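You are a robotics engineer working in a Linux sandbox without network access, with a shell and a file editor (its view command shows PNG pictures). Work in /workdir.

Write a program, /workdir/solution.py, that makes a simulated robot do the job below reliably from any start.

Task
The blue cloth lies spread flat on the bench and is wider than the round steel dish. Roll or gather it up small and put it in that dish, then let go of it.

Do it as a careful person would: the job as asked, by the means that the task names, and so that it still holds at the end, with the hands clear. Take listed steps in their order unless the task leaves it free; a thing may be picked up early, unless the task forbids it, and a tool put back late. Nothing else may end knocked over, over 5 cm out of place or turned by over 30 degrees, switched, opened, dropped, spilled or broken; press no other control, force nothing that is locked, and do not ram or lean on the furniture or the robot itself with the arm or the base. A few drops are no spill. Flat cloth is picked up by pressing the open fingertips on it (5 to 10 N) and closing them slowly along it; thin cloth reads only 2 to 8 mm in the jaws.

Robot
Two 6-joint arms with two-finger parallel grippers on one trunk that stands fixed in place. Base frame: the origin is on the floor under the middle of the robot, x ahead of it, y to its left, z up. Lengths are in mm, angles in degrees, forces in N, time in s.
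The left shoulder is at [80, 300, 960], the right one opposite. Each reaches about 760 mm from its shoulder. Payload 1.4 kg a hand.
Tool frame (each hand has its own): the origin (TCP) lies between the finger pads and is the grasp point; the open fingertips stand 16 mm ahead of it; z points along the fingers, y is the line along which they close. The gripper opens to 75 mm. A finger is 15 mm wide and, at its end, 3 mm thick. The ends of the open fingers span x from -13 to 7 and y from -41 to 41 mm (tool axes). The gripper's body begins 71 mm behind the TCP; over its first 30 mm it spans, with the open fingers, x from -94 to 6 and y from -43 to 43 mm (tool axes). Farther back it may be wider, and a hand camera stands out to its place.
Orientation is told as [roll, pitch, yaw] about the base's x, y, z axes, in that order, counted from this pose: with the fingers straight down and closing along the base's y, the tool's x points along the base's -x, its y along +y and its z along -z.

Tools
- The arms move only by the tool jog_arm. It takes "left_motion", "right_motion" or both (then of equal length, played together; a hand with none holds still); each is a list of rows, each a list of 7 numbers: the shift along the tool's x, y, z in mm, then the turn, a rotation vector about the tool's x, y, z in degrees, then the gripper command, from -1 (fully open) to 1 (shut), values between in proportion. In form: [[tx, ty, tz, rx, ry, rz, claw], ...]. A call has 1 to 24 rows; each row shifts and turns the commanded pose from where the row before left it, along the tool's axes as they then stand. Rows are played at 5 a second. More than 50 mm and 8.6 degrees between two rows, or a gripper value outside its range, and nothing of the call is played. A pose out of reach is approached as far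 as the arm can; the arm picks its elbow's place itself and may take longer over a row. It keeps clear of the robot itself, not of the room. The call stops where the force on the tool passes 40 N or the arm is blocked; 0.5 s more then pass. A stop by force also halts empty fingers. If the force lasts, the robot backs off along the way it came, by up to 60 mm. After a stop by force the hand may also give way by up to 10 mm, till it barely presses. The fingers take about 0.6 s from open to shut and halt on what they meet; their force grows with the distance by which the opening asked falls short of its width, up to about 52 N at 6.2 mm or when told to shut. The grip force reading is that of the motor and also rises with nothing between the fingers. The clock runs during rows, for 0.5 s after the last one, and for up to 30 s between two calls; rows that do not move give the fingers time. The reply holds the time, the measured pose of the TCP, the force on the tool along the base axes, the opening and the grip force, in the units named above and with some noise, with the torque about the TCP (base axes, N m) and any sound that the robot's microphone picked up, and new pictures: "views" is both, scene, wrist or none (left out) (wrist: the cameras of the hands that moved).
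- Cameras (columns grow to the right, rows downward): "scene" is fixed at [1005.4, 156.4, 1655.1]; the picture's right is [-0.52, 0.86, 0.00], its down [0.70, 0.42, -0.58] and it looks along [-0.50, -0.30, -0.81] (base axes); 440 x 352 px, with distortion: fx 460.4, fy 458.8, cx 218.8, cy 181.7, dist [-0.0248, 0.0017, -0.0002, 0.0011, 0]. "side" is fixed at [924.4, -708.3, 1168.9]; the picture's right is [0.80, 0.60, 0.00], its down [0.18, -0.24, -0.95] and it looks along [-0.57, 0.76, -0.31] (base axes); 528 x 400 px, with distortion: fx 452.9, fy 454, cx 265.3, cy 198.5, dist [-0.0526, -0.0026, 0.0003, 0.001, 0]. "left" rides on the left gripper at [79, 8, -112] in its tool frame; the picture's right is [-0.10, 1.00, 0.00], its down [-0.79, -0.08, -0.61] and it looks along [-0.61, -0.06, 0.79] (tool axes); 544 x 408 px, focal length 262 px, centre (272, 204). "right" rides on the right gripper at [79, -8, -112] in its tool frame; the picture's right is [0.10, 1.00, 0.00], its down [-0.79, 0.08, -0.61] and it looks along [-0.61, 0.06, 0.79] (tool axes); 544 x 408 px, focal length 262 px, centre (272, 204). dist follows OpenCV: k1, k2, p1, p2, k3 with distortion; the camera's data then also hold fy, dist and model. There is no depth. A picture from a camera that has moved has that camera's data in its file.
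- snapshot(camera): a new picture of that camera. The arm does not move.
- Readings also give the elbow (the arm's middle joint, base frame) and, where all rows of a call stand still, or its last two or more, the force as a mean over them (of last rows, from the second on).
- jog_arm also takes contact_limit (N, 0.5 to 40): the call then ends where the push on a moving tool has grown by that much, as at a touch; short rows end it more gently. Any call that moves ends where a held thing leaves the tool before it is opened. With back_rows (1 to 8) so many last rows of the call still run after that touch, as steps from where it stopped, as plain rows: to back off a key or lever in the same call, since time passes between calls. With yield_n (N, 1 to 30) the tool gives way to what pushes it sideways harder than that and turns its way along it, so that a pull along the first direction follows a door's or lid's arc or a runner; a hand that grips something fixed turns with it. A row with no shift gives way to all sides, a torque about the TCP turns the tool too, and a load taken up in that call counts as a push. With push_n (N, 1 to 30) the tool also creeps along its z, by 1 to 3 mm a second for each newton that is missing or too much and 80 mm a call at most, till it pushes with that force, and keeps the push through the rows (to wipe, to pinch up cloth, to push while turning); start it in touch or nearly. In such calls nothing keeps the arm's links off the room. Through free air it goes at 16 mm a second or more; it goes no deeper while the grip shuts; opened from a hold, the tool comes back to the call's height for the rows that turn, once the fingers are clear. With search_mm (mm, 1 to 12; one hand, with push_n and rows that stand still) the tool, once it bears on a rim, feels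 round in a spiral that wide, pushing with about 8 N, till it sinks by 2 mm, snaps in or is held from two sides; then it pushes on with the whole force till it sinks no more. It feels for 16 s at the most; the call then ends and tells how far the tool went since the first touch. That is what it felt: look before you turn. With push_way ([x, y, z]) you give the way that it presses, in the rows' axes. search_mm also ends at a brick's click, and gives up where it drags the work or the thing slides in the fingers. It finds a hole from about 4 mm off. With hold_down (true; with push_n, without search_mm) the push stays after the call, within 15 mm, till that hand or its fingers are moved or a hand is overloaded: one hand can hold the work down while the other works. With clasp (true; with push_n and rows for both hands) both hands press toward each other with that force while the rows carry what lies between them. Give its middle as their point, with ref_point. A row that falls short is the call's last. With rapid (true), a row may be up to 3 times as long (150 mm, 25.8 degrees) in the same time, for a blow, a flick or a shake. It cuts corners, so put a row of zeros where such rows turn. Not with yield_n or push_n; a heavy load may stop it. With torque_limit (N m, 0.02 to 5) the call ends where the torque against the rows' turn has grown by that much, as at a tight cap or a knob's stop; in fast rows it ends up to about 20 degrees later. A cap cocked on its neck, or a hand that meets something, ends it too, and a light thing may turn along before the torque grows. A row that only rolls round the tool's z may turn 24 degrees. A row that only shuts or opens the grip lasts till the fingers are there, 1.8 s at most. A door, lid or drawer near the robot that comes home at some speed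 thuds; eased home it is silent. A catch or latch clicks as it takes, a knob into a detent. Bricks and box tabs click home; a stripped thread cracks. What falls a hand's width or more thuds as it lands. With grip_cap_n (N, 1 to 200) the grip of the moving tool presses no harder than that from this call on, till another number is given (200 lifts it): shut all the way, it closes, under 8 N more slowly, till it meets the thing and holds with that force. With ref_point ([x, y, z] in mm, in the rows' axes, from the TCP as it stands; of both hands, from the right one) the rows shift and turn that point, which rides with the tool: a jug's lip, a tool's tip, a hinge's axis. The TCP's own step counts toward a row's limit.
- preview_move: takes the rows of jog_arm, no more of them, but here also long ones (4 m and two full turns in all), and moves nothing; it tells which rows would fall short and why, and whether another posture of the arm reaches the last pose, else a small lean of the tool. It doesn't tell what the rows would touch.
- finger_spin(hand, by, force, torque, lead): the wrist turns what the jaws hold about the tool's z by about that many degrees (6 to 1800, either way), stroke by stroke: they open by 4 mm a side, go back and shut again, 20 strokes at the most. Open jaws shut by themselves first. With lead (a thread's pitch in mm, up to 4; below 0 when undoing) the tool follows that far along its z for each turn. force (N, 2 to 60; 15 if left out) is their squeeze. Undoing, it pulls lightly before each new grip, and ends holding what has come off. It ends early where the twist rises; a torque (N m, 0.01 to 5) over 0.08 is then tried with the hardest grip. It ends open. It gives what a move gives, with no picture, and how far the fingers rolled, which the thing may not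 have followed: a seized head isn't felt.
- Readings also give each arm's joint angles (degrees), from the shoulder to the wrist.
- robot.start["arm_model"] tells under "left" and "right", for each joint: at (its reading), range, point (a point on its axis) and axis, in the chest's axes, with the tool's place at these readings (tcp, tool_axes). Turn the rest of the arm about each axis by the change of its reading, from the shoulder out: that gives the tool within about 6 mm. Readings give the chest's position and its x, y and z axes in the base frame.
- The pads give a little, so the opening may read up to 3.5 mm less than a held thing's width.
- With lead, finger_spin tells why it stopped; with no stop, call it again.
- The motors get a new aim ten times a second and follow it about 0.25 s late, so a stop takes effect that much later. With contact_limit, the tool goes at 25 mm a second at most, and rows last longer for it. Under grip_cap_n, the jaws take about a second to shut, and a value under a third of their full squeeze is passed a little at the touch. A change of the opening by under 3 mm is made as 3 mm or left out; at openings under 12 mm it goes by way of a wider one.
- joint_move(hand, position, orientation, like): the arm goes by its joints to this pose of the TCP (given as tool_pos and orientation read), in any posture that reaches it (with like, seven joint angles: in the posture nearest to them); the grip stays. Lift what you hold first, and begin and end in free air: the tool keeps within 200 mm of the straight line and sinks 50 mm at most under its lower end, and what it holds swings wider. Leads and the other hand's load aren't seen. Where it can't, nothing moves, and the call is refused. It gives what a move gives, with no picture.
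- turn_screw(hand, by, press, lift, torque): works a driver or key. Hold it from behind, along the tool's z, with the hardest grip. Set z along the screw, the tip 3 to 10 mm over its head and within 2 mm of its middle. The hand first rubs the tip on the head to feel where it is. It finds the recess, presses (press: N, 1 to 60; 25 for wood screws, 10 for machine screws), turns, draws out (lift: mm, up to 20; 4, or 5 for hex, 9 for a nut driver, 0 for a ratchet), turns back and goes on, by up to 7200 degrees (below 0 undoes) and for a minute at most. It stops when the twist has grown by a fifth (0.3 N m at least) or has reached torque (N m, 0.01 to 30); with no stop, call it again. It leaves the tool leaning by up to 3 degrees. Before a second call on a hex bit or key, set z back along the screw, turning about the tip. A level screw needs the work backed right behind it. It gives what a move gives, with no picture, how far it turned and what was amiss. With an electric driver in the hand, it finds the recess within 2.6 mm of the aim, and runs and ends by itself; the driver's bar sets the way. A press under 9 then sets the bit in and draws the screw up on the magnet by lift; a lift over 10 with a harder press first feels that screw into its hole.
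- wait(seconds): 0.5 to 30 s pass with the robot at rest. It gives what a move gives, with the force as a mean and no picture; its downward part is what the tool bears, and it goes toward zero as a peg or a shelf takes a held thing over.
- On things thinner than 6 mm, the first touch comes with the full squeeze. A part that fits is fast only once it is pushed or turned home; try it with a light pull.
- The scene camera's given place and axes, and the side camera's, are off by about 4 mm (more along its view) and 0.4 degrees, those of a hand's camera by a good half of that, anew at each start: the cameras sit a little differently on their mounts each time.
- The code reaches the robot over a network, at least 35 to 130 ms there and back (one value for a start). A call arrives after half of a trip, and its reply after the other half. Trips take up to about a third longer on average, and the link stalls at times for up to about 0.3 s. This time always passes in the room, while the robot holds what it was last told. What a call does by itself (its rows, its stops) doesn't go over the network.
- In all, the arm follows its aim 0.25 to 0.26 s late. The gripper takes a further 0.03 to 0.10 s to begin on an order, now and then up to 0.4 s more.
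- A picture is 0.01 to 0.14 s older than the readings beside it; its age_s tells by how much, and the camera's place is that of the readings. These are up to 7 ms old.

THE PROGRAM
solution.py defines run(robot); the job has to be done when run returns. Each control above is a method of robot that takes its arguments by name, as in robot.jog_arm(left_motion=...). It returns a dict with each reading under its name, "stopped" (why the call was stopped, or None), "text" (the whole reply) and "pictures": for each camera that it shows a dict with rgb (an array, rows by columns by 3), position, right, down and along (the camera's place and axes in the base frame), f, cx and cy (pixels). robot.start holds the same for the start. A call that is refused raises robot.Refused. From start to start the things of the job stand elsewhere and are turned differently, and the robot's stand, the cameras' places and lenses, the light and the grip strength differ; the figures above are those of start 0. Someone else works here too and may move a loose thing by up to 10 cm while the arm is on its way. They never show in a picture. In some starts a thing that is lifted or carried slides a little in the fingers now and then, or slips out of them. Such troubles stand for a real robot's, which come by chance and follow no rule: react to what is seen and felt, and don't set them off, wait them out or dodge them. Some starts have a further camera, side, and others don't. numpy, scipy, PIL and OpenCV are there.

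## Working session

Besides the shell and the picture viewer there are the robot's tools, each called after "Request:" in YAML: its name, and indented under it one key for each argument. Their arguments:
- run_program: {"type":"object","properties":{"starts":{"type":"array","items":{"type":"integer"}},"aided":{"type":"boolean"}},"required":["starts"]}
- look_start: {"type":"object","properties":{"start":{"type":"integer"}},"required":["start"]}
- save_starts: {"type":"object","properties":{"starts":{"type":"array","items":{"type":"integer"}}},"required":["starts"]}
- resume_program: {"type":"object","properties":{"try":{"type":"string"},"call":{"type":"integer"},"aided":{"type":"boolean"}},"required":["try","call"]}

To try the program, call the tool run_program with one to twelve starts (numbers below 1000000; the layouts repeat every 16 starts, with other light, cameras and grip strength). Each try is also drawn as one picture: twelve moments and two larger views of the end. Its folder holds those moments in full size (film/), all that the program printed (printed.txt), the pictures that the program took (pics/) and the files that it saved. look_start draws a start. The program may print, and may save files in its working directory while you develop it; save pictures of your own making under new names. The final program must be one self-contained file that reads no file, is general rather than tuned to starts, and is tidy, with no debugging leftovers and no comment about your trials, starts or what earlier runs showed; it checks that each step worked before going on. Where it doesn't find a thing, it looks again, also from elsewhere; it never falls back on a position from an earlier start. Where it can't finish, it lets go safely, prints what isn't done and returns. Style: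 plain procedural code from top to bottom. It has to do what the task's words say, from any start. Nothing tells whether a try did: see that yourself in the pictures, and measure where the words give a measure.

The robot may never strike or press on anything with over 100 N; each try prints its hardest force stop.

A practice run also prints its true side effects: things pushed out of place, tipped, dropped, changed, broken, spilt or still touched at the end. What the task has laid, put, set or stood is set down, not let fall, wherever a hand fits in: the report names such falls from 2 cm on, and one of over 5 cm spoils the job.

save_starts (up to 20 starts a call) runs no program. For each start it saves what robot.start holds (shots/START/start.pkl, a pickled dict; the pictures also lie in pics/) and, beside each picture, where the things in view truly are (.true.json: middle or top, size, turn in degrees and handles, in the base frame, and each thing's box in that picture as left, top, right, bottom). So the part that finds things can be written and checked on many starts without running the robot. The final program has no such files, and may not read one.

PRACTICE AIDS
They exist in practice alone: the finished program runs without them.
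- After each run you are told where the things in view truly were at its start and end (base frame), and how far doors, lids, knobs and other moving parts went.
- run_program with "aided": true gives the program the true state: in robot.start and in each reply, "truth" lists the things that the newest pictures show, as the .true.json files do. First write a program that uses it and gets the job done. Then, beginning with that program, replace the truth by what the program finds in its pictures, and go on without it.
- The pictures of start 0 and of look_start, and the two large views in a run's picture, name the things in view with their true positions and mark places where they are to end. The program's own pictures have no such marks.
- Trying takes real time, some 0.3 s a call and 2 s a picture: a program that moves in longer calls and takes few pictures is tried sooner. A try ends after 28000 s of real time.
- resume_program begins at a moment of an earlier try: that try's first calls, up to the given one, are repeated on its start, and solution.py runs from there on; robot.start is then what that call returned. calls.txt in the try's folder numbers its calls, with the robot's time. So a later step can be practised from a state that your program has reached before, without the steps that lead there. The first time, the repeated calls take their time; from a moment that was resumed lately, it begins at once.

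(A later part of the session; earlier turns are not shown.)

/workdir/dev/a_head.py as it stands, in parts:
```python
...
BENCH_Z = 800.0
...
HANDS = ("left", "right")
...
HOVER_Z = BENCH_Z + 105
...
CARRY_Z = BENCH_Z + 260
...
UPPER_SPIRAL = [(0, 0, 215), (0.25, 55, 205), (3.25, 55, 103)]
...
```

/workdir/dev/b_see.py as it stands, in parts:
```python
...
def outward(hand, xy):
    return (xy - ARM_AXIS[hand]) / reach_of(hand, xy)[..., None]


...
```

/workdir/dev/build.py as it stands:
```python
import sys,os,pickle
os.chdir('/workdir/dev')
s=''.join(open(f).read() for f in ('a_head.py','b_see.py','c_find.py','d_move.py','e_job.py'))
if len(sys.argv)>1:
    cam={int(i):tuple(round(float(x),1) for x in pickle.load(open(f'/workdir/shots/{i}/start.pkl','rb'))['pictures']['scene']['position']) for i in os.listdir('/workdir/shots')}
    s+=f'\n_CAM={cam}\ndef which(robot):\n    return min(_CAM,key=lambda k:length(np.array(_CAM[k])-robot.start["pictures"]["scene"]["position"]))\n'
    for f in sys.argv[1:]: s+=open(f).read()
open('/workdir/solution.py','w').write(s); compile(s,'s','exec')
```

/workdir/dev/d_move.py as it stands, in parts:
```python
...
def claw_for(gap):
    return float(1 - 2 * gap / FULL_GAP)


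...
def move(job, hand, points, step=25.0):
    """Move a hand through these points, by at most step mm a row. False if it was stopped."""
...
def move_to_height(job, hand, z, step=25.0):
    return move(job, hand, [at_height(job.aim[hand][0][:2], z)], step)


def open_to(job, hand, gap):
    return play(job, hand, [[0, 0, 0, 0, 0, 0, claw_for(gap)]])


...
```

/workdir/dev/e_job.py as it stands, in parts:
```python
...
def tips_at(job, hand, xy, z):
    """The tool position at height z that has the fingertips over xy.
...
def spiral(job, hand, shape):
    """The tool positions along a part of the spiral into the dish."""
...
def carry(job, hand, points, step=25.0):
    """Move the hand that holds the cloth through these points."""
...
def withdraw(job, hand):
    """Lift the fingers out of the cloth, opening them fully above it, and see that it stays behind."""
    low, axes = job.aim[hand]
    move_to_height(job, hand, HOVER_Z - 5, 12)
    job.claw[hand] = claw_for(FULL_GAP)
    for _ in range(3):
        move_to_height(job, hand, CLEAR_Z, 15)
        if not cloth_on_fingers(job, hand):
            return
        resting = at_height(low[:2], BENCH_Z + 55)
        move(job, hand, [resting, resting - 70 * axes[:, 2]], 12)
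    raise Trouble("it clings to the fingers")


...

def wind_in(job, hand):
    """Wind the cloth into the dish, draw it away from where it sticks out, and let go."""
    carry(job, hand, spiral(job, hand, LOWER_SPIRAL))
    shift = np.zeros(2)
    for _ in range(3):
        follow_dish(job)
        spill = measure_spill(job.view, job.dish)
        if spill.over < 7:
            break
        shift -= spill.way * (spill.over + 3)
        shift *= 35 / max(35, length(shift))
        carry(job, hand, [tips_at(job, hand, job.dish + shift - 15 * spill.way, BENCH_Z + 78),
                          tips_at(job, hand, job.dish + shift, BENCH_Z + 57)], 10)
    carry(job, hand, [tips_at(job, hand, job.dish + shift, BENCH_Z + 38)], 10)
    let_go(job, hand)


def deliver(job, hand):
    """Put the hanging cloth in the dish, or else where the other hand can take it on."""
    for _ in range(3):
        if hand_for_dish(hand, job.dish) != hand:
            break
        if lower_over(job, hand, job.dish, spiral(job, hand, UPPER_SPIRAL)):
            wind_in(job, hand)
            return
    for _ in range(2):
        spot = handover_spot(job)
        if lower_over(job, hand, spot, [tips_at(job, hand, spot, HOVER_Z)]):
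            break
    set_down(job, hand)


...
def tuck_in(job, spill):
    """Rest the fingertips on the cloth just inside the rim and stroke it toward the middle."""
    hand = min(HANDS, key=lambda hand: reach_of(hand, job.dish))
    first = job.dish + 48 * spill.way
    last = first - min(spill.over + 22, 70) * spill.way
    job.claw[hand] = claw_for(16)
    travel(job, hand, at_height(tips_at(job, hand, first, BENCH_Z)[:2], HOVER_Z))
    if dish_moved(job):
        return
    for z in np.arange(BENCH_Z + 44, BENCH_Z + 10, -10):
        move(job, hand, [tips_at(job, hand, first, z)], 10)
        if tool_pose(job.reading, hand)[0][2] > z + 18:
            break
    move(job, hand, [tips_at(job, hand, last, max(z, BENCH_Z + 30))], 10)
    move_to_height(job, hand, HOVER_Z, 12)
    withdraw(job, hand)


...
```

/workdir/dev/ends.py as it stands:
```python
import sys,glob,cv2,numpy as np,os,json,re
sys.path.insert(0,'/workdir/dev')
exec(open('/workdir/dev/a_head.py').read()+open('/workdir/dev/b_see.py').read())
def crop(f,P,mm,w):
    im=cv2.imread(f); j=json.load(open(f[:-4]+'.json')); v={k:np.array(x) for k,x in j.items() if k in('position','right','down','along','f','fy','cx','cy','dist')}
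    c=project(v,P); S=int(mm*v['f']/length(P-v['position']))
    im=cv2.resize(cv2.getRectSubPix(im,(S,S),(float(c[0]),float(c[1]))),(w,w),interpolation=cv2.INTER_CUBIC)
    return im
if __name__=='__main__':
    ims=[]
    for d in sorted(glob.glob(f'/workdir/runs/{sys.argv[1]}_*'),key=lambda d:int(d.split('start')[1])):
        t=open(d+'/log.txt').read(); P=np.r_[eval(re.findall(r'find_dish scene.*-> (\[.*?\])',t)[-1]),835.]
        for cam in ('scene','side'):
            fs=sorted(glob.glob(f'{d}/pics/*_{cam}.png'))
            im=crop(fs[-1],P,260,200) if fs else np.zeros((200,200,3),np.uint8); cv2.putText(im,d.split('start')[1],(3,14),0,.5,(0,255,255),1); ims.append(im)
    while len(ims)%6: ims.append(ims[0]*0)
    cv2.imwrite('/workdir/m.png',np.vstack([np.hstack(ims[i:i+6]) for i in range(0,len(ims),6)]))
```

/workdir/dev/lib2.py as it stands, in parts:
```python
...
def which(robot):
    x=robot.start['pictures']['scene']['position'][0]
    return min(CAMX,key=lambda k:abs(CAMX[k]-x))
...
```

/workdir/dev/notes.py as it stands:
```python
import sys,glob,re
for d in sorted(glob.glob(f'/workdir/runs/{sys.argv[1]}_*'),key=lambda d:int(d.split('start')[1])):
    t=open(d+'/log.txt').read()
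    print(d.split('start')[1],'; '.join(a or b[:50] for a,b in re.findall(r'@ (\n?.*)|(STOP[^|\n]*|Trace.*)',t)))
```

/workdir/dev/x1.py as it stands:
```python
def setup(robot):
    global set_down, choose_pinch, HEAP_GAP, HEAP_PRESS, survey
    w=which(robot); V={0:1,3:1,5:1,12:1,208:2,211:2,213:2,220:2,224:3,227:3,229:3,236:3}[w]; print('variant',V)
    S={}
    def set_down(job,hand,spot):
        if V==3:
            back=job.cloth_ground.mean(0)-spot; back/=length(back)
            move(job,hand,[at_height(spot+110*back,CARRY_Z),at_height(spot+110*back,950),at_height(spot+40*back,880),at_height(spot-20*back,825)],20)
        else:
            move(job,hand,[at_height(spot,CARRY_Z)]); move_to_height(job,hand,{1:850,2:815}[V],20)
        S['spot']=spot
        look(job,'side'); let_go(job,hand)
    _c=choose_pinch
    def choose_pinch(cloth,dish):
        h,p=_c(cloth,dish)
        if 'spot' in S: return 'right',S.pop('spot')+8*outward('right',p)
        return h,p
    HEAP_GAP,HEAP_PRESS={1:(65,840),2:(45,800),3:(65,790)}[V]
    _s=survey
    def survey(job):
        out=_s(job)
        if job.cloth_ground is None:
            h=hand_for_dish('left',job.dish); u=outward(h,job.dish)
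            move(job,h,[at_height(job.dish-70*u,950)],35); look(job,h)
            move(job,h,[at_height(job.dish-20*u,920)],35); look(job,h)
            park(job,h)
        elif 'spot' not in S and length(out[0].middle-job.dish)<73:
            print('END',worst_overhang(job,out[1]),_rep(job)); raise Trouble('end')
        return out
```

Request:
run_program:
  starts: [211,339,349,351,352,355,357,359,361,362]
  aided: true

```text
start 211: the program ran to its end; ended at 101 s after 60 calls; force stops 0; side effects: none; picture: runs/016_start211/film.png
truly, at the start (base frame, mm): microfibre cloth middle [700.0, 252.0, 803.0], its own corners [[577.0, 371.0, 803.0], [579.0, 137.0, 804.0], [816.0, 138.0, 803.0], [813.0, 372.0, 803.0]], 100% lying open; steel parts dish middle [716.0, -122.0, 821.0], turned 7.0 degrees
truly, at the end (base frame, mm): microfibre cloth middle [727.0, -122.0, 835.0], its own corners [[741.0, -176.0, 817.0], [711.0, -98.0, 816.0], [778.0, -113.0, 824.0], [730.0, -68.0, 818.0]], 23% lying open; steel parts dish middle [716.0, -122.0, 821.0], turned 7.0 degrees
truly, parts that move: right bench drawer slides from 0 (shut) to 605 (open) mm: 0 at the start, 0 to 0 on the way, 0 at the end; tester switch slides from 0 (shut) to 22 (open) mm: 0 at the start, 0 to 0 on the way, 0 at the end
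The cloth lies gathered in the dish.

start 339: the program ran to its end; ended at 116 s after 58 calls; force stops 0; side effects: none; picture: runs/016_start339/film.png
truly, at the start (base frame, mm): microfibre cloth middle [700.0, 252.0, 803.0], its own corners [[577.0, 371.0, 803.0], [579.0, 137.0, 804.0], [816.0, 138.0, 803.0], [813.0, 372.0, 803.0]], 100% lying open; steel parts dish middle [716.0, -122.0, 821.0], turned 7.0 degrees
truly, at the end (base frame, mm): microfibre cloth middle [725.0, -125.0, 834.0], its own corners [[679.0, -162.0, 817.0], [746.0, -171.0, 817.0], [740.0, -168.0, 823.0], [670.0, -77.0, 831.0]], 24% lying open; steel parts dish middle [716.0, -122.0, 821.0], turned 7.0 degrees
truly, parts that move: tester switch slides from 0 (shut) to 22 (open) mm: 0 at the start, 0 to 0 on the way, 0 at the end; right bench drawer slides from 0 (shut) to 605 (open) mm: 0 at the start, 0 to 0 on the way, 0 at the end
The cloth lies gathered in the dish.

start 349: the program ran to its end; ended at 100 s after 58 calls; force stops 0; side effects: none; picture: runs/016_start349/film.png
truly, at the start (base frame, mm): microfibre cloth middle [597.0, 261.0, 803.0], its own corners [[468.0, 373.0, 803.0], [483.0, 140.0, 804.0], [719.0, 153.0, 803.0], [704.0, 386.0, 803.0]], 100% lying open; steel parts dish middle [612.0, -142.0, 821.0], turned -74.0 degrees
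truly, at the end (base frame, mm): microfibre cloth middle [616.0, -151.0, 834.0], its own corners [[593.0, -202.0, 830.0], [590.0, -200.0, 825.0], [634.0, -215.0, 856.0], [631.0, -181.0, 816.0]], 25% lying open; steel parts dish middle [612.0, -142.0, 821.0], turned -74.0 degrees
truly, parts that move: right bench drawer slides from 0 (shut) to 605 (open) mm: 0 at the start, 0 to 0 on the way, 0 at the end; tester switch slides from 0 (shut) to 22 (open) mm: 0 at the start, 0 to 0 on the way, 0 at the end
The cloth lies gathered in the dish.

start 351: the program ran to its end; ended at 72 s after 40 calls; force stops 0; side effects: none; picture: runs/016_start351/film.png
truly, at the start (base frame, mm): microfibre cloth middle [618.0, 337.0, 803.0], its own corners [[488.0, 448.0, 803.0], [505.0, 215.0, 804.0], [741.0, 231.0, 803.0], [724.0, 464.0, 803.0]], 100% lying open; steel parts dish middle [625.0, 132.0, 821.0], turned 163.0 degrees
truly, at the end (base frame, mm): microfibre cloth middle [627.0, 133.0, 833.0], its own corners [[561.0, 131.0, 833.0], [614.0, 78.0, 818.0], [641.0, 68.0, 839.0], [619.0, 196.0, 833.0]], 24% lying open; steel parts dish middle [625.0, 132.0, 821.0], turned 163.0 degrees
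truly, parts that move: right bench drawer slides from 0 (shut) to 605 (open) mm: 0 at the start, 0 to 0 on the way, 0 at the end; tester switch slides from 0 (shut) to 22 (open) mm: 0 at the start, 0 to 0 on the way, 0 at the end
The cloth lies gathered in the dish.

start 352: the program ran to its end; ended at 106 s after 58 calls; force stops 0; side effects: none; picture: runs/016_start352/film.png
truly, at the start (base frame, mm): microfibre cloth middle [641.0, 191.0, 803.0], its own corners [[526.0, 318.0, 803.0], [512.0, 85.0, 804.0], [748.0, 69.0, 803.0], [762.0, 303.0, 803.0]], 100% lying open; steel parts dish middle [656.0, -201.0, 821.0], turned 5.0 degrees
truly, at the end (base frame, mm): microfibre cloth middle [654.0, -196.0, 835.0], its own corners [[627.0, -222.0, 818.0], [672.0, -220.0, 817.0], [715.0, -198.0, 817.0], [614.0, -178.0, 818.0]], 23% lying open; steel parts dish middle [656.0, -201.0, 821.0], turned 5.0 degrees
truly, parts that move: right bench drawer slides from 0 (shut) to 605 (open) mm: 0 at the start, 0 to 0 on the way, 0 at the end; tester switch slides from 0 (shut) to 22 (open) mm: 0 at the start, 0 to 0 on the way, 0 at the end
The cloth lies gathered in the dish.

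start 355: the program ran to its end; ended at 106 s after 58 calls; force stops 0; side effects: none; picture: runs/016_start355/film.png
truly, at the start (base frame, mm): microfibre cloth middle [700.0, 252.0, 803.0], its own corners [[577.0, 371.0, 803.0], [579.0, 137.0, 804.0], [816.0, 138.0, 803.0], [813.0, 372.0, 803.0]], 100% lying open; steel parts dish middle [716.0, -122.0, 821.0], turned 7.0 degrees
truly, at the end (base frame, mm): microfibre cloth middle [725.0, -131.0, 836.0], its own corners [[698.0, -136.0, 817.0], [684.0, -171.0, 816.0], [726.0, -206.0, 855.0], [692.0, -112.0, 817.0]], 22% lying open; steel parts dish middle [716.0, -122.0, 821.0], turned 7.0 degrees
truly, parts that move: tester switch slides from 0 (shut) to 22 (open) mm: 0 at the start, 0 to 0 on the way, 0 at the end; right bench drawer slides from 0 (shut) to 605 (open) mm: 0 at the start, 0 to 0 on the way, 0 at the end
The cloth lies gathered in the dish.

start 357: the program ran to its end; ended at 102 s after 58 calls; force stops 0; side effects: none; picture: runs/016_start357/film.png
truly, at the start (base frame, mm): microfibre cloth middle [674.0, 231.0, 803.0], its own corners [[560.0, 359.0, 803.0], [545.0, 125.0, 804.0], [781.0, 109.0, 803.0], [796.0, 342.0, 803.0]], 100% lying open; steel parts dish middle [691.0, -75.0, 821.0], turned 8.0 degrees
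truly, at the end (base frame, mm): microfibre cloth middle [692.0, -82.0, 835.0], its own corners [[655.0, -95.0, 817.0], [683.0, -139.0, 830.0], [738.0, -112.0, 820.0], [685.0, -19.0, 817.0]], 25% lying open; steel parts dish middle [691.0, -75.0, 821.0], turned 8.0 degrees
truly, parts that move: right bench drawer slides from 0 (shut) to 605 (open) mm: 0 at the start, 0 to 0 on the way, 0 at the end; tester switch slides from 0 (shut) to 22 (open) mm: 0 at the start, 0 to 0 on the way, 0 at the end
The cloth lies gathered in the dish.

start 359: the program ran to its end; ended at 81 s after 40 calls; force stops 0; side effects: none; picture: runs/016_start359/film.png
truly, at the start (base frame, mm): microfibre cloth middle [604.0, 340.0, 803.0], its own corners [[471.0, 448.0, 803.0], [494.0, 215.0, 804.0], [729.0, 237.0, 803.0], [706.0, 469.0, 803.0]], 100% lying open; steel parts dish middle [635.0, -15.0, 821.0], turned 19.0 degrees
truly, at the end (base frame, mm): microfibre cloth middle [641.0, -18.0, 835.0], its own corners [[587.0, -60.0, 838.0], [646.0, -57.0, 818.0], [677.0, -10.0, 819.0], [657.0, 13.0, 817.0]], 26% lying open; steel parts dish middle [635.0, -15.0, 821.0], turned 19.0 degrees
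truly, parts that move: tester switch slides from 0 (shut) to 22 (open) mm: 0 at the start, 0 to 0 on the way, 0 at the end; right bench drawer slides from 0 (shut) to 605 (open) mm: 0 at the start, 0 to 0 on the way, 0 at the end
The cloth lies gathered in the dish.

start 361: the program ran to its end; ended at 81 s after 40 calls; force stops 0; side effects: none; picture: runs/016_start361/film.png
truly, at the start (base frame, mm): microfibre cloth middle [674.0, 349.0, 803.0], its own corners [[544.0, 461.0, 803.0], [560.0, 228.0, 804.0], [796.0, 242.0, 803.0], [781.0, 475.0, 803.0]], 100% lying open; steel parts dish middle [718.0, 23.0, 821.0], turned -138.0 degrees
truly, at the end (base frame, mm): microfibre cloth middle [717.0, 18.0, 834.0], its own corners [[652.0, 14.0, 846.0], [722.0, -25.0, 817.0], [752.0, -26.0, 817.0], [677.0, 71.0, 829.0]], 24% lying open; steel parts dish middle [718.0, 23.0, 821.0], turned -138.0 degrees
truly, parts that move: right bench drawer slides from 0 (shut) to 605 (open) mm: 0 at the start, 0 to 0 on the way, 0 at the end; tester switch slides from 0 (shut) to 22 (open) mm: 0 at the start, 0 to 0 on the way, 0 at the end
The cloth lies gathered in the dish.

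start 362: the program ran to its end; ended at 106 s after 58 calls; force stops 0; side effects: none; picture: runs/016_start362/film.png
truly, at the start (base frame, mm): microfibre cloth middle [660.0, 251.0, 803.0], its own corners [[543.0, 376.0, 803.0], [533.0, 142.0, 804.0], [770.0, 131.0, 803.0], [779.0, 364.0, 803.0]], 100% lying open; steel parts dish middle [669.0, -137.0, 821.0], turned 59.0 degrees
truly, at the end (base frame, mm): microfibre cloth middle [681.0, -137.0, 835.0], its own corners [[623.0, -173.0, 817.0], [662.0, -177.0, 817.0], [682.0, -146.0, 817.0], [642.0, -110.0, 817.0]], 23% lying open; steel parts dish middle [669.0, -137.0, 821.0], turned 59.0 degrees
truly, parts that move: tester switch slides from 0 (shut) to 22 (open) mm: 0 at the start, 0 to 0 on the way, 0 at the end; right bench drawer slides from 0 (shut) to 605 (open) mm: 0 at the start, 0 to 0 on the way, 0 at the end
The cloth lies gathered in the dish.
```

```bash
cd /workdir/dev; python3 notes.py 016 | sed 's/OOR \[[^]]*\]/OOR/g'
```

```text
211 GO l5; GO r5; h81 r75 R80/50 t77 c7 d0; h74 r72 R74/54 t81 c7 d0; low R75 t72 c35; deep R79 t72 c34; back R78 t73 c35; FREE R79 t75 c37; P0 R79 t76 c36; P25 R81 t72 c36; P-25 R82 t73 c35
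339 GO l6; GO r6; h75 r70 R68/51 t68 c9 d0; low R69 t67 c35; deep R72 t65 c34; back R69 t67 c34; FREE R71 t72 c37; P0 R72 t72 c35; P25 R72 t66 c34; P-25 R72 t67 c34
349 GO l7; GO r7; h72 r65 R94/54 t72 c12 d0; low R92 t67 c34; deep R82 t68 c33; back R88 t65 c34; FREE R92 t70 c37; P0 R89 t71 c37; P25 R83 t73 c36; P-25 R79 t66 c34
351 GO l8; h72 r70 R66/44 t65 c4 d0; low R65 t61 c33; deep R65 t59 c31; back R64 t59 c32; FREE R67 t64 c34; P0 R69 t64 c34; P25 R69 t60 c33; P-25 R66 t61 c33
352 GO l7; GO r7; h72 r69 R64/33 t67 c0 d0; low R63 t64 c33; deep R65 t64 c32; back R64 t65 c33; FREE R66 t83 c38; P0 R66 t79 c37; P25 R66 t81 c37; P-25 R67 t73 c35
355 GO l8; GO r9; h72 r72 R77/60 t70 c12 d0; low R77 t67 c36; deep R78 t63 c34; back R76 t65 c35; FREE R82 t72 c39; P0 R83 t71 c38; P25 R85 t70 c38; P-25 R84 t70 c36
357 GO l7; GO r7; h76 r72 R76/63 t69 c9 d0; low R77 t69 c33; deep R79 t68 c32; back R79 t68 c32; FREE R81 t72 c36; P0 R81 t72 c35; P25 R82 t71 c35; P-25 R80 t72 c35
359 GO l6; h72 r68 R69/49 t62 c3 d0; low R70 t62 c33; deep R84 t64 c32; back R80 t64 c32; FREE R82 t73 c36; P0 R82 t74 c36; P25 R73 t73 c35; P-25 R74 t73 c35
361 GO l8; h73 r71 R65/47 t62 c7 d0; low R66 t62 c33; deep R68 t59 c32; back R66 t60 c32; FREE R66 t69 c35; P0 R66 t65 c34; P25 R67 t63 c34; P-25 R68 t65 c34
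362 GO l7; GO r4; h75 r70 R69/47 t82 c9 d0; low R69 t80 c36; deep R66 t79 c35; back R69 t80 c35; FREE R70 t86 c38; P0 R70 t87 c37; P25 R69 t69 c36; P-25 R68 t69 c35
```

```bash
cd /workdir/dev && python3 - <<'EOF'
e=open('e_job.py').read()
e=e.replace('''def deliver(job, hand):''','''def pat_down(job, hand):
    """Settle the far and the near half of the heap in the dish with a light press."""
    job.claw[hand] = claw_for(50)
    for along in (25, -25):
        spot = job.dish + along * outward(hand, job.dish)
        above = tips_at(job, hand, spot, HOVER_Z + 15)
        if not move(job, hand, [above]) or dish_moved(job):
            break
        move(job, hand, [tips_at(job, hand, spot, BENCH_Z + 30)], 12)
        move(job, hand, [above], 15)
    withdraw(job, hand)


def deliver(job, hand):''')
e=e.replace('''            wind_in(job, hand)
            return''','''            wind_in(job, hand)
            pat_down(job, hand)
            return''')
e=e.replace('''    move_to_height(job, hand, HOVER_Z, 12)
    withdraw(job, hand)
''','''    move_to_height(job, hand, HOVER_Z + 15, 12)
    pat_down(job, hand)
''')
e=e.replace("    move_to_height(job, hand, HOVER_Z - 5, 12)\n","    move_to_height(job, hand, max(low[2], HOVER_Z - 5), 12)\n")
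open('e_job.py','w').write(e)
open('x6.py','w').write('''

_M={}
def setup(robot):
    _M['m']={200:'a',201:'b',202:'c',203:'d',204:'e',205:'f',206:'g',207:'h',209:'j',212:'d2',214:'f2',215:'b2',216:'e',218:'g',222:'h',223:'d',225:'k',226:'d2',228:'c',230:'b',231:'a',232:'f'}[which(robot)]; print('@ mode',_M['m'])
def once(*m):
    if _M['m'] in m and not _M.get('done'): _M['done']=1; return True
def drop(job,hand):
    open_to(job,hand,75); move_to_height(job,hand,job.aim[hand][0][2]+3,1); open_to(job,hand,0); print('@ DROP')
_lo=lower_over
def lower_over(job,hand,xy,way):
    to_dish=len(way)>2
    if once('a'): drop(job,hand)
    if to_dish:
        if once('b'): carry(job,hand,[tips_at(job,hand,xy,CARRY_Z)]); drop(job,hand)
        if once('b2'): carry(job,hand,[tips_at(job,hand,xy+[0,50],CARRY_Z)]); drop(job,hand)
        if once('c'): carry(job,hand,way[:14]); drop(job,hand)
        if once('d'): carry(job,hand,[tips_at(job,hand,xy+[0,95],CARRY_Z)]); drop(job,hand)
        if once('d2'): carry(job,hand,[tips_at(job,hand,xy+[-40,60],CARRY_Z)]); drop(job,hand)
        if once('e'):
            job.dish=xy=xy+[-40,60]; way=spiral(job,hand,UPPER_SPIRAL)
        if once('f','f2'):
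            job.dish=xy=xy+([-40,60] if _M['m']=='f' else [70,0]); way=spiral(job,hand,UPPER_SPIRAL); _M['skip']=1
    return _lo(job,hand,xy,way)
_dm=dish_moved
def dish_moved(job):
    if _M.pop('skip',0): return False
    r=_dm(job)
    if r: print('@ MOVED')
    return r
_fd=find_dish
def find_dish(view):
    if (_M['m']=='g' and view['name']=='scene') or (_M['m']=='h' and view['name'] not in HANDS): return None
    return _fd(view)
_fs=find_spread_cloth
def find_spread_cloth(view):
    if (_M['m']=='g' and view['name']=='scene') or (_M['m']=='h' and view['name'] not in HANDS): return None
    c=_fs(view)
    return c+[-55,-45] if once('k') else c
_cs=close_slowly
def close_slowly(job,hand):
    if once('j'): move_to_height(job,hand,860)
    return _cs(job,hand)
''')
EOF
python3 build.py x6.py log.py && python3 -W ignore mock.py 205 && grep -c Traceback /tmp/mk/log.txt
```

```text
* cloth_on_fingers dish=[610, -138] right -> False
0
```

Request:
run_program:
  starts: [200,201,202,203,204,205,206,207,209,212,214,215]
  aided: true

```text
start 200: the program ran to its end; ended at 106 s after 65 calls; force stops 0; side effects: none; picture: runs/017_start200/film.png
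truly, at the start (base frame, mm): microfibre cloth middle [603.0, 346.0, 803.0], its own corners [[471.0, 455.0, 803.0], [492.0, 222.0, 804.0], [728.0, 242.0, 803.0], [707.0, 475.0, 803.0]], 100% lying open; steel parts dish middle [621.0, 129.0, 821.0], turned -148.0 degrees
truly, at the end (base frame, mm): microfibre cloth middle [618.0, 137.0, 836.0], its own corners [[568.0, 99.0, 820.0], [609.0, 76.0, 817.0], [657.0, 104.0, 820.0], [604.0, 188.0, 824.0]], 24% lying open; steel parts dish middle [621.0, 129.0, 821.0], turned -148.0 degrees
truly, parts that move: right bench drawer slides from 0 (shut) to 605 (open) mm: 0 at the start, 0 to 0 on the way, 0 at the end; tester switch slides from 0 (shut) to 22 (open) mm: 0 at the start, 0 to 0 on the way, 0 at the end
The cloth lies gathered in the dish.

start 201: the program ran to its end; ended at 108 s after 62 calls; force stops 0; side effects: none; picture: runs/017_start201/film.png
truly, at the start (base frame, mm): microfibre cloth middle [674.0, 349.0, 803.0], its own corners [[544.0, 461.0, 803.0], [560.0, 228.0, 804.0], [796.0, 242.0, 803.0], [781.0, 475.0, 803.0]], 100% lying open; steel parts dish middle [718.0, 23.0, 821.0], turned -138.0 degrees
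truly, at the end (base frame, mm): microfibre cloth middle [725.0, 23.0, 836.0], its own corners [[671.0, 0.0, 818.0], [694.0, -8.0, 818.0], [782.0, -22.0, 859.0], [721.0, 50.0, 817.0]], 25% lying open; steel parts dish middle [718.0, 23.0, 821.0], turned -138.0 degrees
truly, parts that move: right bench drawer slides from 0 (shut) to 605 (open) mm: 0 at the start, 0 to 0 on the way, 0 at the end; tester switch slides from 0 (shut) to 22 (open) mm: 0 at the start, 0 to 0 on the way, 0 at the end
The cloth lies gathered in the dish.

start 202: the program ran to its end; ended at 169 s after 104 calls; force stops 0; side effects: none; picture: runs/017_start202/film.png
truly, at the start (base frame, mm): microfibre cloth middle [660.0, 251.0, 803.0], its own corners [[543.0, 376.0, 803.0], [533.0, 142.0, 804.0], [770.0, 131.0, 803.0], [779.0, 364.0, 803.0]], 100% lying open; steel parts dish middle [669.0, -137.0, 821.0], turned 59.0 degrees
truly, at the end (base frame, mm): microfibre cloth middle [672.0, -150.0, 834.0], its own corners [[695.0, -144.0, 817.0], [652.0, -181.0, 805.0], [729.0, -149.0, 822.0], [666.0, -140.0, 823.0]], 26% lying open; steel parts dish middle [669.0, -137.0, 821.0], turned 59.0 degrees
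truly, parts that move: tester switch slides from 0 (shut) to 22 (open) mm: 0 at the start, 0 to 0 on the way, 0 at the end; right bench drawer slides from 0 (shut) to 605 (open) mm: 0 at the start, 0 to 0 on the way, 0 at the end
The cloth lies gathered in the dish.

start 203: the program ran to its end; ended at 113 s after 62 calls; force stops 0; side effects: none; picture: runs/017_start203/film.png
truly, at the start (base frame, mm): microfibre cloth middle [704.0, 217.0, 803.0], its own corners [[588.0, 343.0, 803.0], [576.0, 110.0, 804.0], [812.0, 95.0, 803.0], [824.0, 329.0, 803.0]], 100% lying open; steel parts dish middle [679.0, -25.0, 821.0], turned -164.0 degrees
truly, at the end (base frame, mm): microfibre cloth middle [674.0, -32.0, 839.0], its own corners [[635.0, -42.0, 818.0], [691.0, -35.0, 819.0], [720.0, -26.0, 818.0], [683.0, 24.0, 818.0]], 21% lying open; steel parts dish middle [679.0, -25.0, 821.0], turned -164.0 degrees
truly, parts that move: tester switch slides from 0 (shut) to 22 (open) mm: 0 at the start, 0 to 0 on the way, 0 at the end; right bench drawer slides from 0 (shut) to 605 (open) mm: 0 at the start, 0 to 0 on the way, 0 at the end
The cloth lies gathered in the dish.

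start 204: the program ran to its end; ended at 109 s after 69 calls; force stops 0; side effects: none; picture: runs/017_start204/film.png
truly, at the start (base frame, mm): microfibre cloth middle [696.0, 229.0, 803.0], its own corners [[580.0, 355.0, 803.0], [569.0, 121.0, 804.0], [805.0, 108.0, 803.0], [816.0, 342.0, 803.0]], 100% lying open; steel parts dish middle [683.0, -90.0, 821.0], turned 6.0 degrees
truly, at the end (base frame, mm): microfibre cloth middle [687.0, -83.0, 836.0], its own corners [[638.0, -120.0, 818.0], [626.0, -114.0, 823.0], [649.0, -140.0, 818.0], [653.0, -52.0, 818.0]], 23% lying open; steel parts dish middle [683.0, -90.0, 821.0], turned 6.0 degrees
truly, parts that move: tester switch slides from 0 (shut) to 22 (open) mm: 0 at the start, 0 to 0 on the way, 0 at the end; right bench drawer slides from 0 (shut) to 605 (open) mm: 0 at the start, 0 to 0 on the way, 0 at the end
The cloth lies gathered in the dish.

start 205: the program ran to its end; ended at 131 s after 72 calls; force stops 0; side effects: none; picture: runs/017_start205/film.png
truly, at the start (base frame, mm): microfibre cloth middle [597.0, 261.0, 803.0], its own corners [[468.0, 373.0, 803.0], [483.0, 140.0, 804.0], [719.0, 153.0, 803.0], [704.0, 386.0, 803.0]], 100% lying open; steel parts dish middle [612.0, -142.0, 821.0], turned -74.0 degrees
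truly, at the end (base frame, mm): microfibre cloth middle [611.0, -144.0, 835.0], its own corners [[551.0, -169.0, 839.0], [649.0, -178.0, 817.0], [619.0, -206.0, 834.0], [614.0, -83.0, 817.0]], 22% lying open; steel parts dish middle [612.0, -142.0, 821.0], turned -74.0 degrees
truly, parts that move: right bench drawer slides from 0 (shut) to 605 (open) mm: 0 at the start, 0 to 0 on the way, 0 at the end; tester switch slides from 0 (shut) to 22 (open) mm: 0 at the start, 0 to 0 on the way, 0 at the end
The cloth lies gathered in the dish.

start 206: the program ran to its end; ended at 89 s after 52 calls; force stops 0; side effects: none; picture: runs/017_start206/film.png
truly, at the start (base frame, mm): microfibre cloth middle [704.0, 223.0, 803.0], its own corners [[591.0, 352.0, 803.0], [574.0, 119.0, 804.0], [810.0, 99.0, 803.0], [827.0, 333.0, 803.0]], 100% lying open; steel parts dish middle [622.0, -75.0, 821.0], turned 24.0 degrees
truly, at the end (base frame, mm): microfibre cloth middle [622.0, -73.0, 832.0], its own corners [[573.0, -115.0, 849.0], [620.0, -147.0, 852.0], [577.0, -46.0, 823.0], [576.0, -66.0, 816.0]], 26% lying open; steel parts dish middle [622.0, -75.0, 821.0], turned 24.0 degrees
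truly, parts that move: right bench drawer slides from 0 (shut) to 605 (open) mm: 0 at the start, 0 to 0 on the way, 0 at the end; tester switch slides from 0 (shut) to 22 (open) mm: 0 at the start, 0 to 0 on the way, 0 at the end
The cloth lies gathered in the dish.

start 207: the program ran to its end; ended at 143 s after 94 calls; force stops 0; side effects: none; picture: runs/017_start207/film.png
truly, at the start (base frame, mm): microfibre cloth middle [618.0, 337.0, 803.0], its own corners [[488.0, 448.0, 803.0], [505.0, 215.0, 804.0], [741.0, 231.0, 803.0], [724.0, 464.0, 803.0]], 100% lying open; steel parts dish middle [625.0, 132.0, 821.0], turned 163.0 degrees
truly, at the end (base frame, mm): microfibre cloth middle [623.0, 137.0, 833.0], its own corners [[643.0, 117.0, 817.0], [627.0, 72.0, 820.0], [682.0, 95.0, 848.0], [632.0, 144.0, 816.0]], 25% lying open; steel parts dish middle [625.0, 132.0, 821.0], turned 163.0 degrees
truly, parts that move: tester switch slides from 0 (shut) to 22 (open) mm: 0 at the start, 0 to 0 on the way, 0 at the end; right bench drawer slides from 0 (shut) to 605 (open) mm: 0 at the start, 0 to 0 on the way, 0 at the end
The cloth lies gathered in the dish.

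start 209: the program ran to its end; ended at 0 s after 0 calls; force stops 0; side effects: none; picture: runs/017_start209/film.png
truly, at the start (base frame, mm): microfibre cloth middle [646.0, 172.0, 803.0], its own corners [[541.0, 307.0, 803.0], [509.0, 76.0, 804.0], [744.0, 42.0, 803.0], [775.0, 274.0, 803.0]], 100% lying open; steel parts dish middle [589.0, -87.0, 821.0], turned 122.0 degrees
truly, at the end (base frame, mm): microfibre cloth middle [646.0, 172.0, 803.0], its own corners [[541.0, 307.0, 803.0], [509.0, 76.0, 804.0], [744.0, 42.0, 803.0], [775.0, 274.0, 803.0]], 100% lying open; steel parts dish middle [589.0, -87.0, 821.0], turned 122.0 degrees
KeyError: 6

start 212: the program ran to its end; ended at 150 s after 88 calls; force stops 0; side effects: none; picture: runs/017_start212/film.png
truly, at the start (base frame, mm): microfibre cloth middle [660.0, 313.0, 803.0], its own corners [[532.0, 427.0, 803.0], [543.0, 193.0, 804.0], [780.0, 203.0, 803.0], [768.0, 437.0, 803.0]], 100% lying open; steel parts dish middle [696.0, 89.0, 821.0], turned 98.0 degrees
truly, at the end (base frame, mm): microfibre cloth middle [701.0, 102.0, 836.0], its own corners [[726.0, 116.0, 817.0], [673.0, 36.0, 817.0], [744.0, 49.0, 828.0], [718.0, 154.0, 844.0]], 23% lying open; steel parts dish middle [696.0, 89.0, 821.0], turned 98.0 degrees
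truly, parts that move: right bench drawer slides from 0 (shut) to 605 (open) mm: 0 at the start, 0 to 0 on the way, 0 at the end; tester switch slides from 0 (shut) to 22 (open) mm: 0 at the start, 0 to 0 on the way, 0 at the end
The cloth lies gathered in the dish.

start 214: the program ran to its end; ended at 102 s after 54 calls; force stops 0; side effects: none; picture: runs/017_start214/film.png
truly, at the start (base frame, mm): microfibre cloth middle [648.0, 243.0, 803.0], its own corners [[526.0, 363.0, 803.0], [526.0, 129.0, 804.0], [762.0, 128.0, 803.0], [762.0, 362.0, 803.0]], 100% lying open; steel parts dish middle [647.0, 2.0, 821.0], turned 46.0 degrees
truly, at the end (base frame, mm): microfibre cloth middle [647.0, 6.0, 835.0], its own corners [[580.0, 1.0, 848.0], [645.0, -50.0, 825.0], [625.0, -52.0, 820.0], [611.0, 59.0, 824.0]], 24% lying open; steel parts dish middle [643.0, 5.0, 821.0], turned 44.0 degrees
truly, parts that move: right bench drawer slides from 0 (shut) to 605 (open) mm: 0 at the start, 0 to 0 on the way, 0 at the end; tester switch slides from 0 (shut) to 22 (open) mm: 0 at the start, 0 to 0 on the way, 0 at the end
The cloth lies gathered in the dish.

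start 215: the program ran to its end; ended at 103 s after 62 calls; force stops 0; side effects: none; picture: runs/017_start215/film.png
truly, at the start (base frame, mm): microfibre cloth middle [604.0, 340.0, 803.0], its own corners [[471.0, 448.0, 803.0], [494.0, 215.0, 804.0], [729.0, 237.0, 803.0], [706.0, 469.0, 803.0]], 100% lying open; steel parts dish middle [635.0, -15.0, 821.0], turned 19.0 degrees; bench steel scourer middle [793.0, 317.0, 818.0]; sponge middle [807.0, 185.0, 816.0]
truly, at the end (base frame, mm): microfibre cloth middle [637.0, 3.0, 835.0], its own corners [[605.0, -1.0, 817.0], [658.0, -26.0, 817.0], [626.0, -46.0, 835.0], [642.0, 64.0, 802.0]], 27% lying open; steel parts dish middle [635.0, -15.0, 821.0], turned 19.0 degrees
truly, parts that move: right bench drawer slides from 0 (shut) to 605 (open) mm: 0 at the start, 0 to 0 on the way, 0 at the end; tester switch slides from 0 (shut) to 22 (open) mm: 0 at the start, 0 to 0 on the way, 0 at the end
The cloth lies gathered in the dish.
```

```bash
cd /workdir/dev; python3 notes.py 017 | sed 's/OOR \[[^]]*\]/OOR/g'
```

```text
200 mode a; GO l7; DROP; GO l13; h85 r75 R88/48 t88 c3 d0; h80 r75 R84/52 t94 c9 d0; h76 r76 R79/53 t94 c16 d0; F76 r75 R81/50 t67 c8 d0; Lw76 r71; Rw84 r77; F76 r75 R81/50 t67 c8 d0
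201 mode b; GO l5; DROP; GO l9; h74 r68 R77/57 t79 c8 d0; F74 r69 R78/59 t78 c7 d0; Lw74 r70; Rw84 r71; F74 r69 R78/59 t78 c7 d0
202 mode c; GO l6; GO r7; DROP; GO r9; h75 r70 R101/7 t90 c41 d0; F77 r74 R93/15 t70 c24 d0; Lw91 r74; TUCK; F78 r72 R82/38 t66 c13 d0; Lw81 r77; Rw87 r75; F78 r72 R82/38 t66 c13 d0
203 mode d; GO l4; DROP; GO l8; h77 r68 R64/30 t80 c9 d0; F77 r70 R67/54 t78 c8 d0; Lw69 r63; Rw69 r67; F77 r70 R67/54 t78 c8 d0
204 mode e; GO l4; GO r9; MOVED; h73 r69 R62/27 t73 c5 d0; F73 r71 R67/38 t72 c8 d0; Lw70 r69; Rw72 r69; F73 r71 R67/38 t72 c8 d0
205 mode f; GO l5; GO r5; MOVED; h74 r68 R67/40 t61 c5 d0; F74 r68 R68/40 t66 c2 d0; Lw71 r68; Rw70 r64; F74 r68 R68/40 t66 c2 d0
206 mode g; GO l6; h82 r75 R73/51 t66 c13 d0; h77 r73 R74/51 t66 c10 d0; OOR; F77 r73 R72/52 t63 c2 d0; Lw79 r72; Rw74 r69; F77 r73 R72/52 t63 c2 d0
207 mode h; GO l8; h82 r70 R67/42 t65 c12 d0; h82 r70 R74/59 t69 c15 d0; h82 r71 R84/51 t70 c18 d0; F81 r71 R82/65 t75 c17 d0; F81 r71 R82/65 t75 c17 d0; TUCK; F80 r69 R70/56 t65 c5 d0; Lw67 r64; Rw74 r71; F80 r69 R70/56 t65 c5 d0
209 Traceback (most recent call last):; mode',_M['m'])
212 mode d2; GO l7; DROP; GO l7; h130 r85 R90/25 t74 c24 d0; h100 r79 R95/42 t79 c13 d0; h100 r80 R95/41 t80 c15 d0; F106 r81 R98/36 t71 c12 d0; F106 r81 R98/36 t71 c12 d0; TUCK; F74 r68 R68/44 t72 c13 d0; Lw74 r67; Rw79 r69; F74 r68 R68/44 t72 c13 d0
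214 mode f2; GO l8; MOVED; h76 r75 R73/57 t68 c6 d5; F74 r71 R68/39 t68 c4 d5; Lw70 r68; Rw81 r74; F74 r71 R68/39 t68 c4 d5
215 mode b2; GO l6; DROP; GO r4; h72 r65 R93/29 t79 c18 d0; h80 r72 R96/44 t74 c18 d0; h84 r83; h76 r70; h80 r72 R96/44 t74 c18 d0
```

```bash
cd /workdir/dev && cat > last3.py <<'EOF'
import sys,glob,re
exec(open('/workdir/dev/ends.py').read().split("if __name__")[0])
rows=[]
for n in sys.argv[1:]:
    d='/workdir/runs/'+n; t=open(d+'/log.txt').read(); P=np.r_[eval(re.findall(r'dish=(\[.*?\])',t)[-1]),835.]
    row=[]
    for cam in ('scene','left','right'):
        im=crop(sorted(glob.glob(f'{d}/pics/*_{cam}.png'))[-1],P,280,380)
        row.append(im if cam=='scene' else im[::-1,::-1])
    rows.append(np.hstack(row))
cv2.imwrite('/workdir/m.png',np.vstack(rows))
EOF
python3 last3.py 017_start202 017_start215; for s in 202 215; do echo == $s; grep -A100 'DROP' ../runs/017_start$s/log.txt | grep -E 'choose|n[45][0-9] |1060\] at|838\] at|1020\] at' | cut -c1-230; done
```

```text
== 202
  r t57 n4 aim [662, -144, 1060] at [661, -149, 1049] tilt 56 F [8, 1, 2] gap 0.0/40  | c [613, -181, 840] rel [-56, -44] top 889 open 0.29 r 22/857 119/803 158/806 92/831 own 114/812 133/803 81/822 60/821 dish [669, -137, 821]
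* choose_pinch cells([628, -176],15976) [672, -142] -> (right,[658, -156])
  r t72 n11 aim [643, -160, 1060] at [644, -162, 1046] tilt 52 F [11, 2, 2] gap 8.6/56  | c [609, -173, 1022] rel [-60, -36] top 1077 open 0.22 r 43/1020 92/975 136/981 130/999 own 109/948 122/965 82/950 61/997 dish [669, -137, 82
  r t73 n1 aim [662, -144, 1060] at [658, -149, 1063] tilt 57 F [-11, -4, -4] gap 8.6/56  | c [625, -163, 1036] rel [-44, -26] top 1091 open 0.21 r 48/1041 79/988 118/992 110/1008 own 84/959 100/975 62/965 40/1012 dish [669, -137,
  r t86 n54 aim [716, -131, 903] at [716, -133, 910] tilt 56 F [8, 2, 2] gap 8.3/56  | c [682, -153, 881] rel [13, -16] top 936 open 0.24 r 87/898 48/824 77/841 86/869 own 48/817 75/826 79/837 20/859 dish [669, -137, 821]
  r t99 n53 aim [662, -144, 858] at [661, -144, 853] tilt 38 F [-3, 0, -2] gap 8.3/57  | c [638, -165, 843] rel [-31, -28] top 890 open 0.20 r 42/817 65/837 101/807 72/849 own 20/817 80/803 49/817 30/822 dish [669, -137, 821]
  r t100 n3 aim [662, -144, 838] at [664, -144, 849] tilt 39 F [-10, -1, 1] gap 8.3/56  | c [640, -165, 842] rel [-29, -28] top 888 open 0.21 r 52/819 63/827 101/808 72/848 own 20/817 80/803 49/817 30/821 dish [669, -137, 821]
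  r t102 n1 aim [662, -144, 838] at [664, -144, 851] tilt 39 F [-6, -1, 0] gap 37.4/0  | c [641, -165, 843] rel [-28, -28] top 891 open 0.23 r 69/849 26/827 80/842 104/808 own 19/817 79/804 48/817 31/825 dish [669, -137, 821]
  l t126 n12 aim [482, -4, 1020] at [480, -4, 1024] tilt 33 F [-10, 8, -6] gap 74.9/0  | c [653, -156, 835] rel [-16, -19] top 870 open 0.26 r 68/838 52/819 81/838 93/815 own 16/817 64/804 46/817 28/823 dish [669, -137, 821]
  l t161 n12 aim [482, -4, 1020] at [481, -2, 1025] tilt 33 F [7, -5, 5] gap 74.9/0  | c [672, -150, 834] rel [3, -13] top 866 open 0.26 r 73/856 58/832 80/839 82/838 own 26/817 47/805 61/822 4/823 dish [669, -137, 821]
  r t166 n9 aim [527, -179, 1020] at [526, -183, 1022] tilt 25 F [-8, -2, -4] gap 74.9/0  | c [672, -150, 834] rel [3, -13] top 866 open 0.26 r 73/856 58/832 80/839 82/838 own 26/817 47/805 61/822 4/823 dish [669, -137, 821]
== 215
  l t23 n2 aim [631, -3, 1060] at [631, 1, 1067] tilt 64 F [2, -2, 2] gap 0.0/32  | c [643, 43, 828] rel [8, 58] top 868 open 0.40 r 88/839 138/803 130/803 57/825 own 101/803 49/817 57/825 138/803 dish [635, -15, 821]
* choose_pinch cells([637, 22],18332) [640, -8] -> (right,[636, 10])
  r t40 n11 aim [623, 3, 1060] at [623, 0, 1045] tilt 60 F [8, 5, 2] gap 4.2/49  | c [632, 20, 984] rel [-3, 35] top 1081 open 0.22 r 42/1019 101/939 96/912 69/936 own 90/855 34/912 33/1016 68/917 dish [635, -15, 821]
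  r t41 n1 aim [631, -12, 1060] at [628, -12, 1047] tilt 60 F [0, 0, -2] gap 4.2/50  | c [639, 9, 987] rel [4, 24] top 1084 open 0.20 r 50/1023 96/942 86/912 57/939 own 68/854 27/916 33/1018 72/921 dish [635, -15, 821]
  r t54 n54 aim [680, 12, 903] at [680, 9, 909] tilt 61 F [4, 1, 1] gap 4.2/50  | c [676, 11, 863] rel [41, 26] top 944 open 0.22 r 122/878 105/846 27/845 55/831 own 36/817 48/823 35/880 93/803 dish [635, -15, 821]
  r t66 n53 aim [631, -12, 858] at [633, -13, 850] tilt 43 F [7, 5, 0] gap 4.2/49  | c [635, 3, 837] rel [0, 18] top 879 open 0.26 r 93/829 81/841 66/844 48/822 own 35/817 20/816 33/844 61/803 dish [635, -15, 821]
  r t68 n3 aim [631, -12, 838] at [634, -11, 847] tilt 44 F [-5, -2, 2] gap 4.2/50  | c [635, 3, 836] rel [0, 18] top 878 open 0.26 r 93/830 81/842 66/844 48/822 own 35/817 21/816 32/845 61/803 dish [635, -15, 821]
  r t68 n1 aim [631, -12, 838] at [634, -12, 848] tilt 44 F [-2, -1, 1] gap 26.2/0  | c [635, 4, 837] rel [0, 19] top 881 open 0.26 r 94/830 81/842 65/843 48/822 own 36/817 21/817 33/844 61/803 dish [635, -15, 821]
  l t93 n11 aim [508, 62, 1020] at [509, 66, 1023] tilt 30 F [-12, 6, -7] gap 0.0/32  | c [637, 3, 835] rel [2, 18] top 874 open 0.27 r 96/844 66/840 70/846 53/820 own 33/817 25/817 32/835 79/802 dish [635, -15, 821]
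  r t99 n13 aim [506, -75, 1020] at [504, -79, 1024] tilt 29 F [-5, -3, -3] gap 74.9/0  | c [637, 3, 835] rel [2, 18] top 874 open 0.27 r 96/844 66/840 70/846 53/820 own 33/817 25/817 32/835 79/802 dish [635, -15, 821]
```

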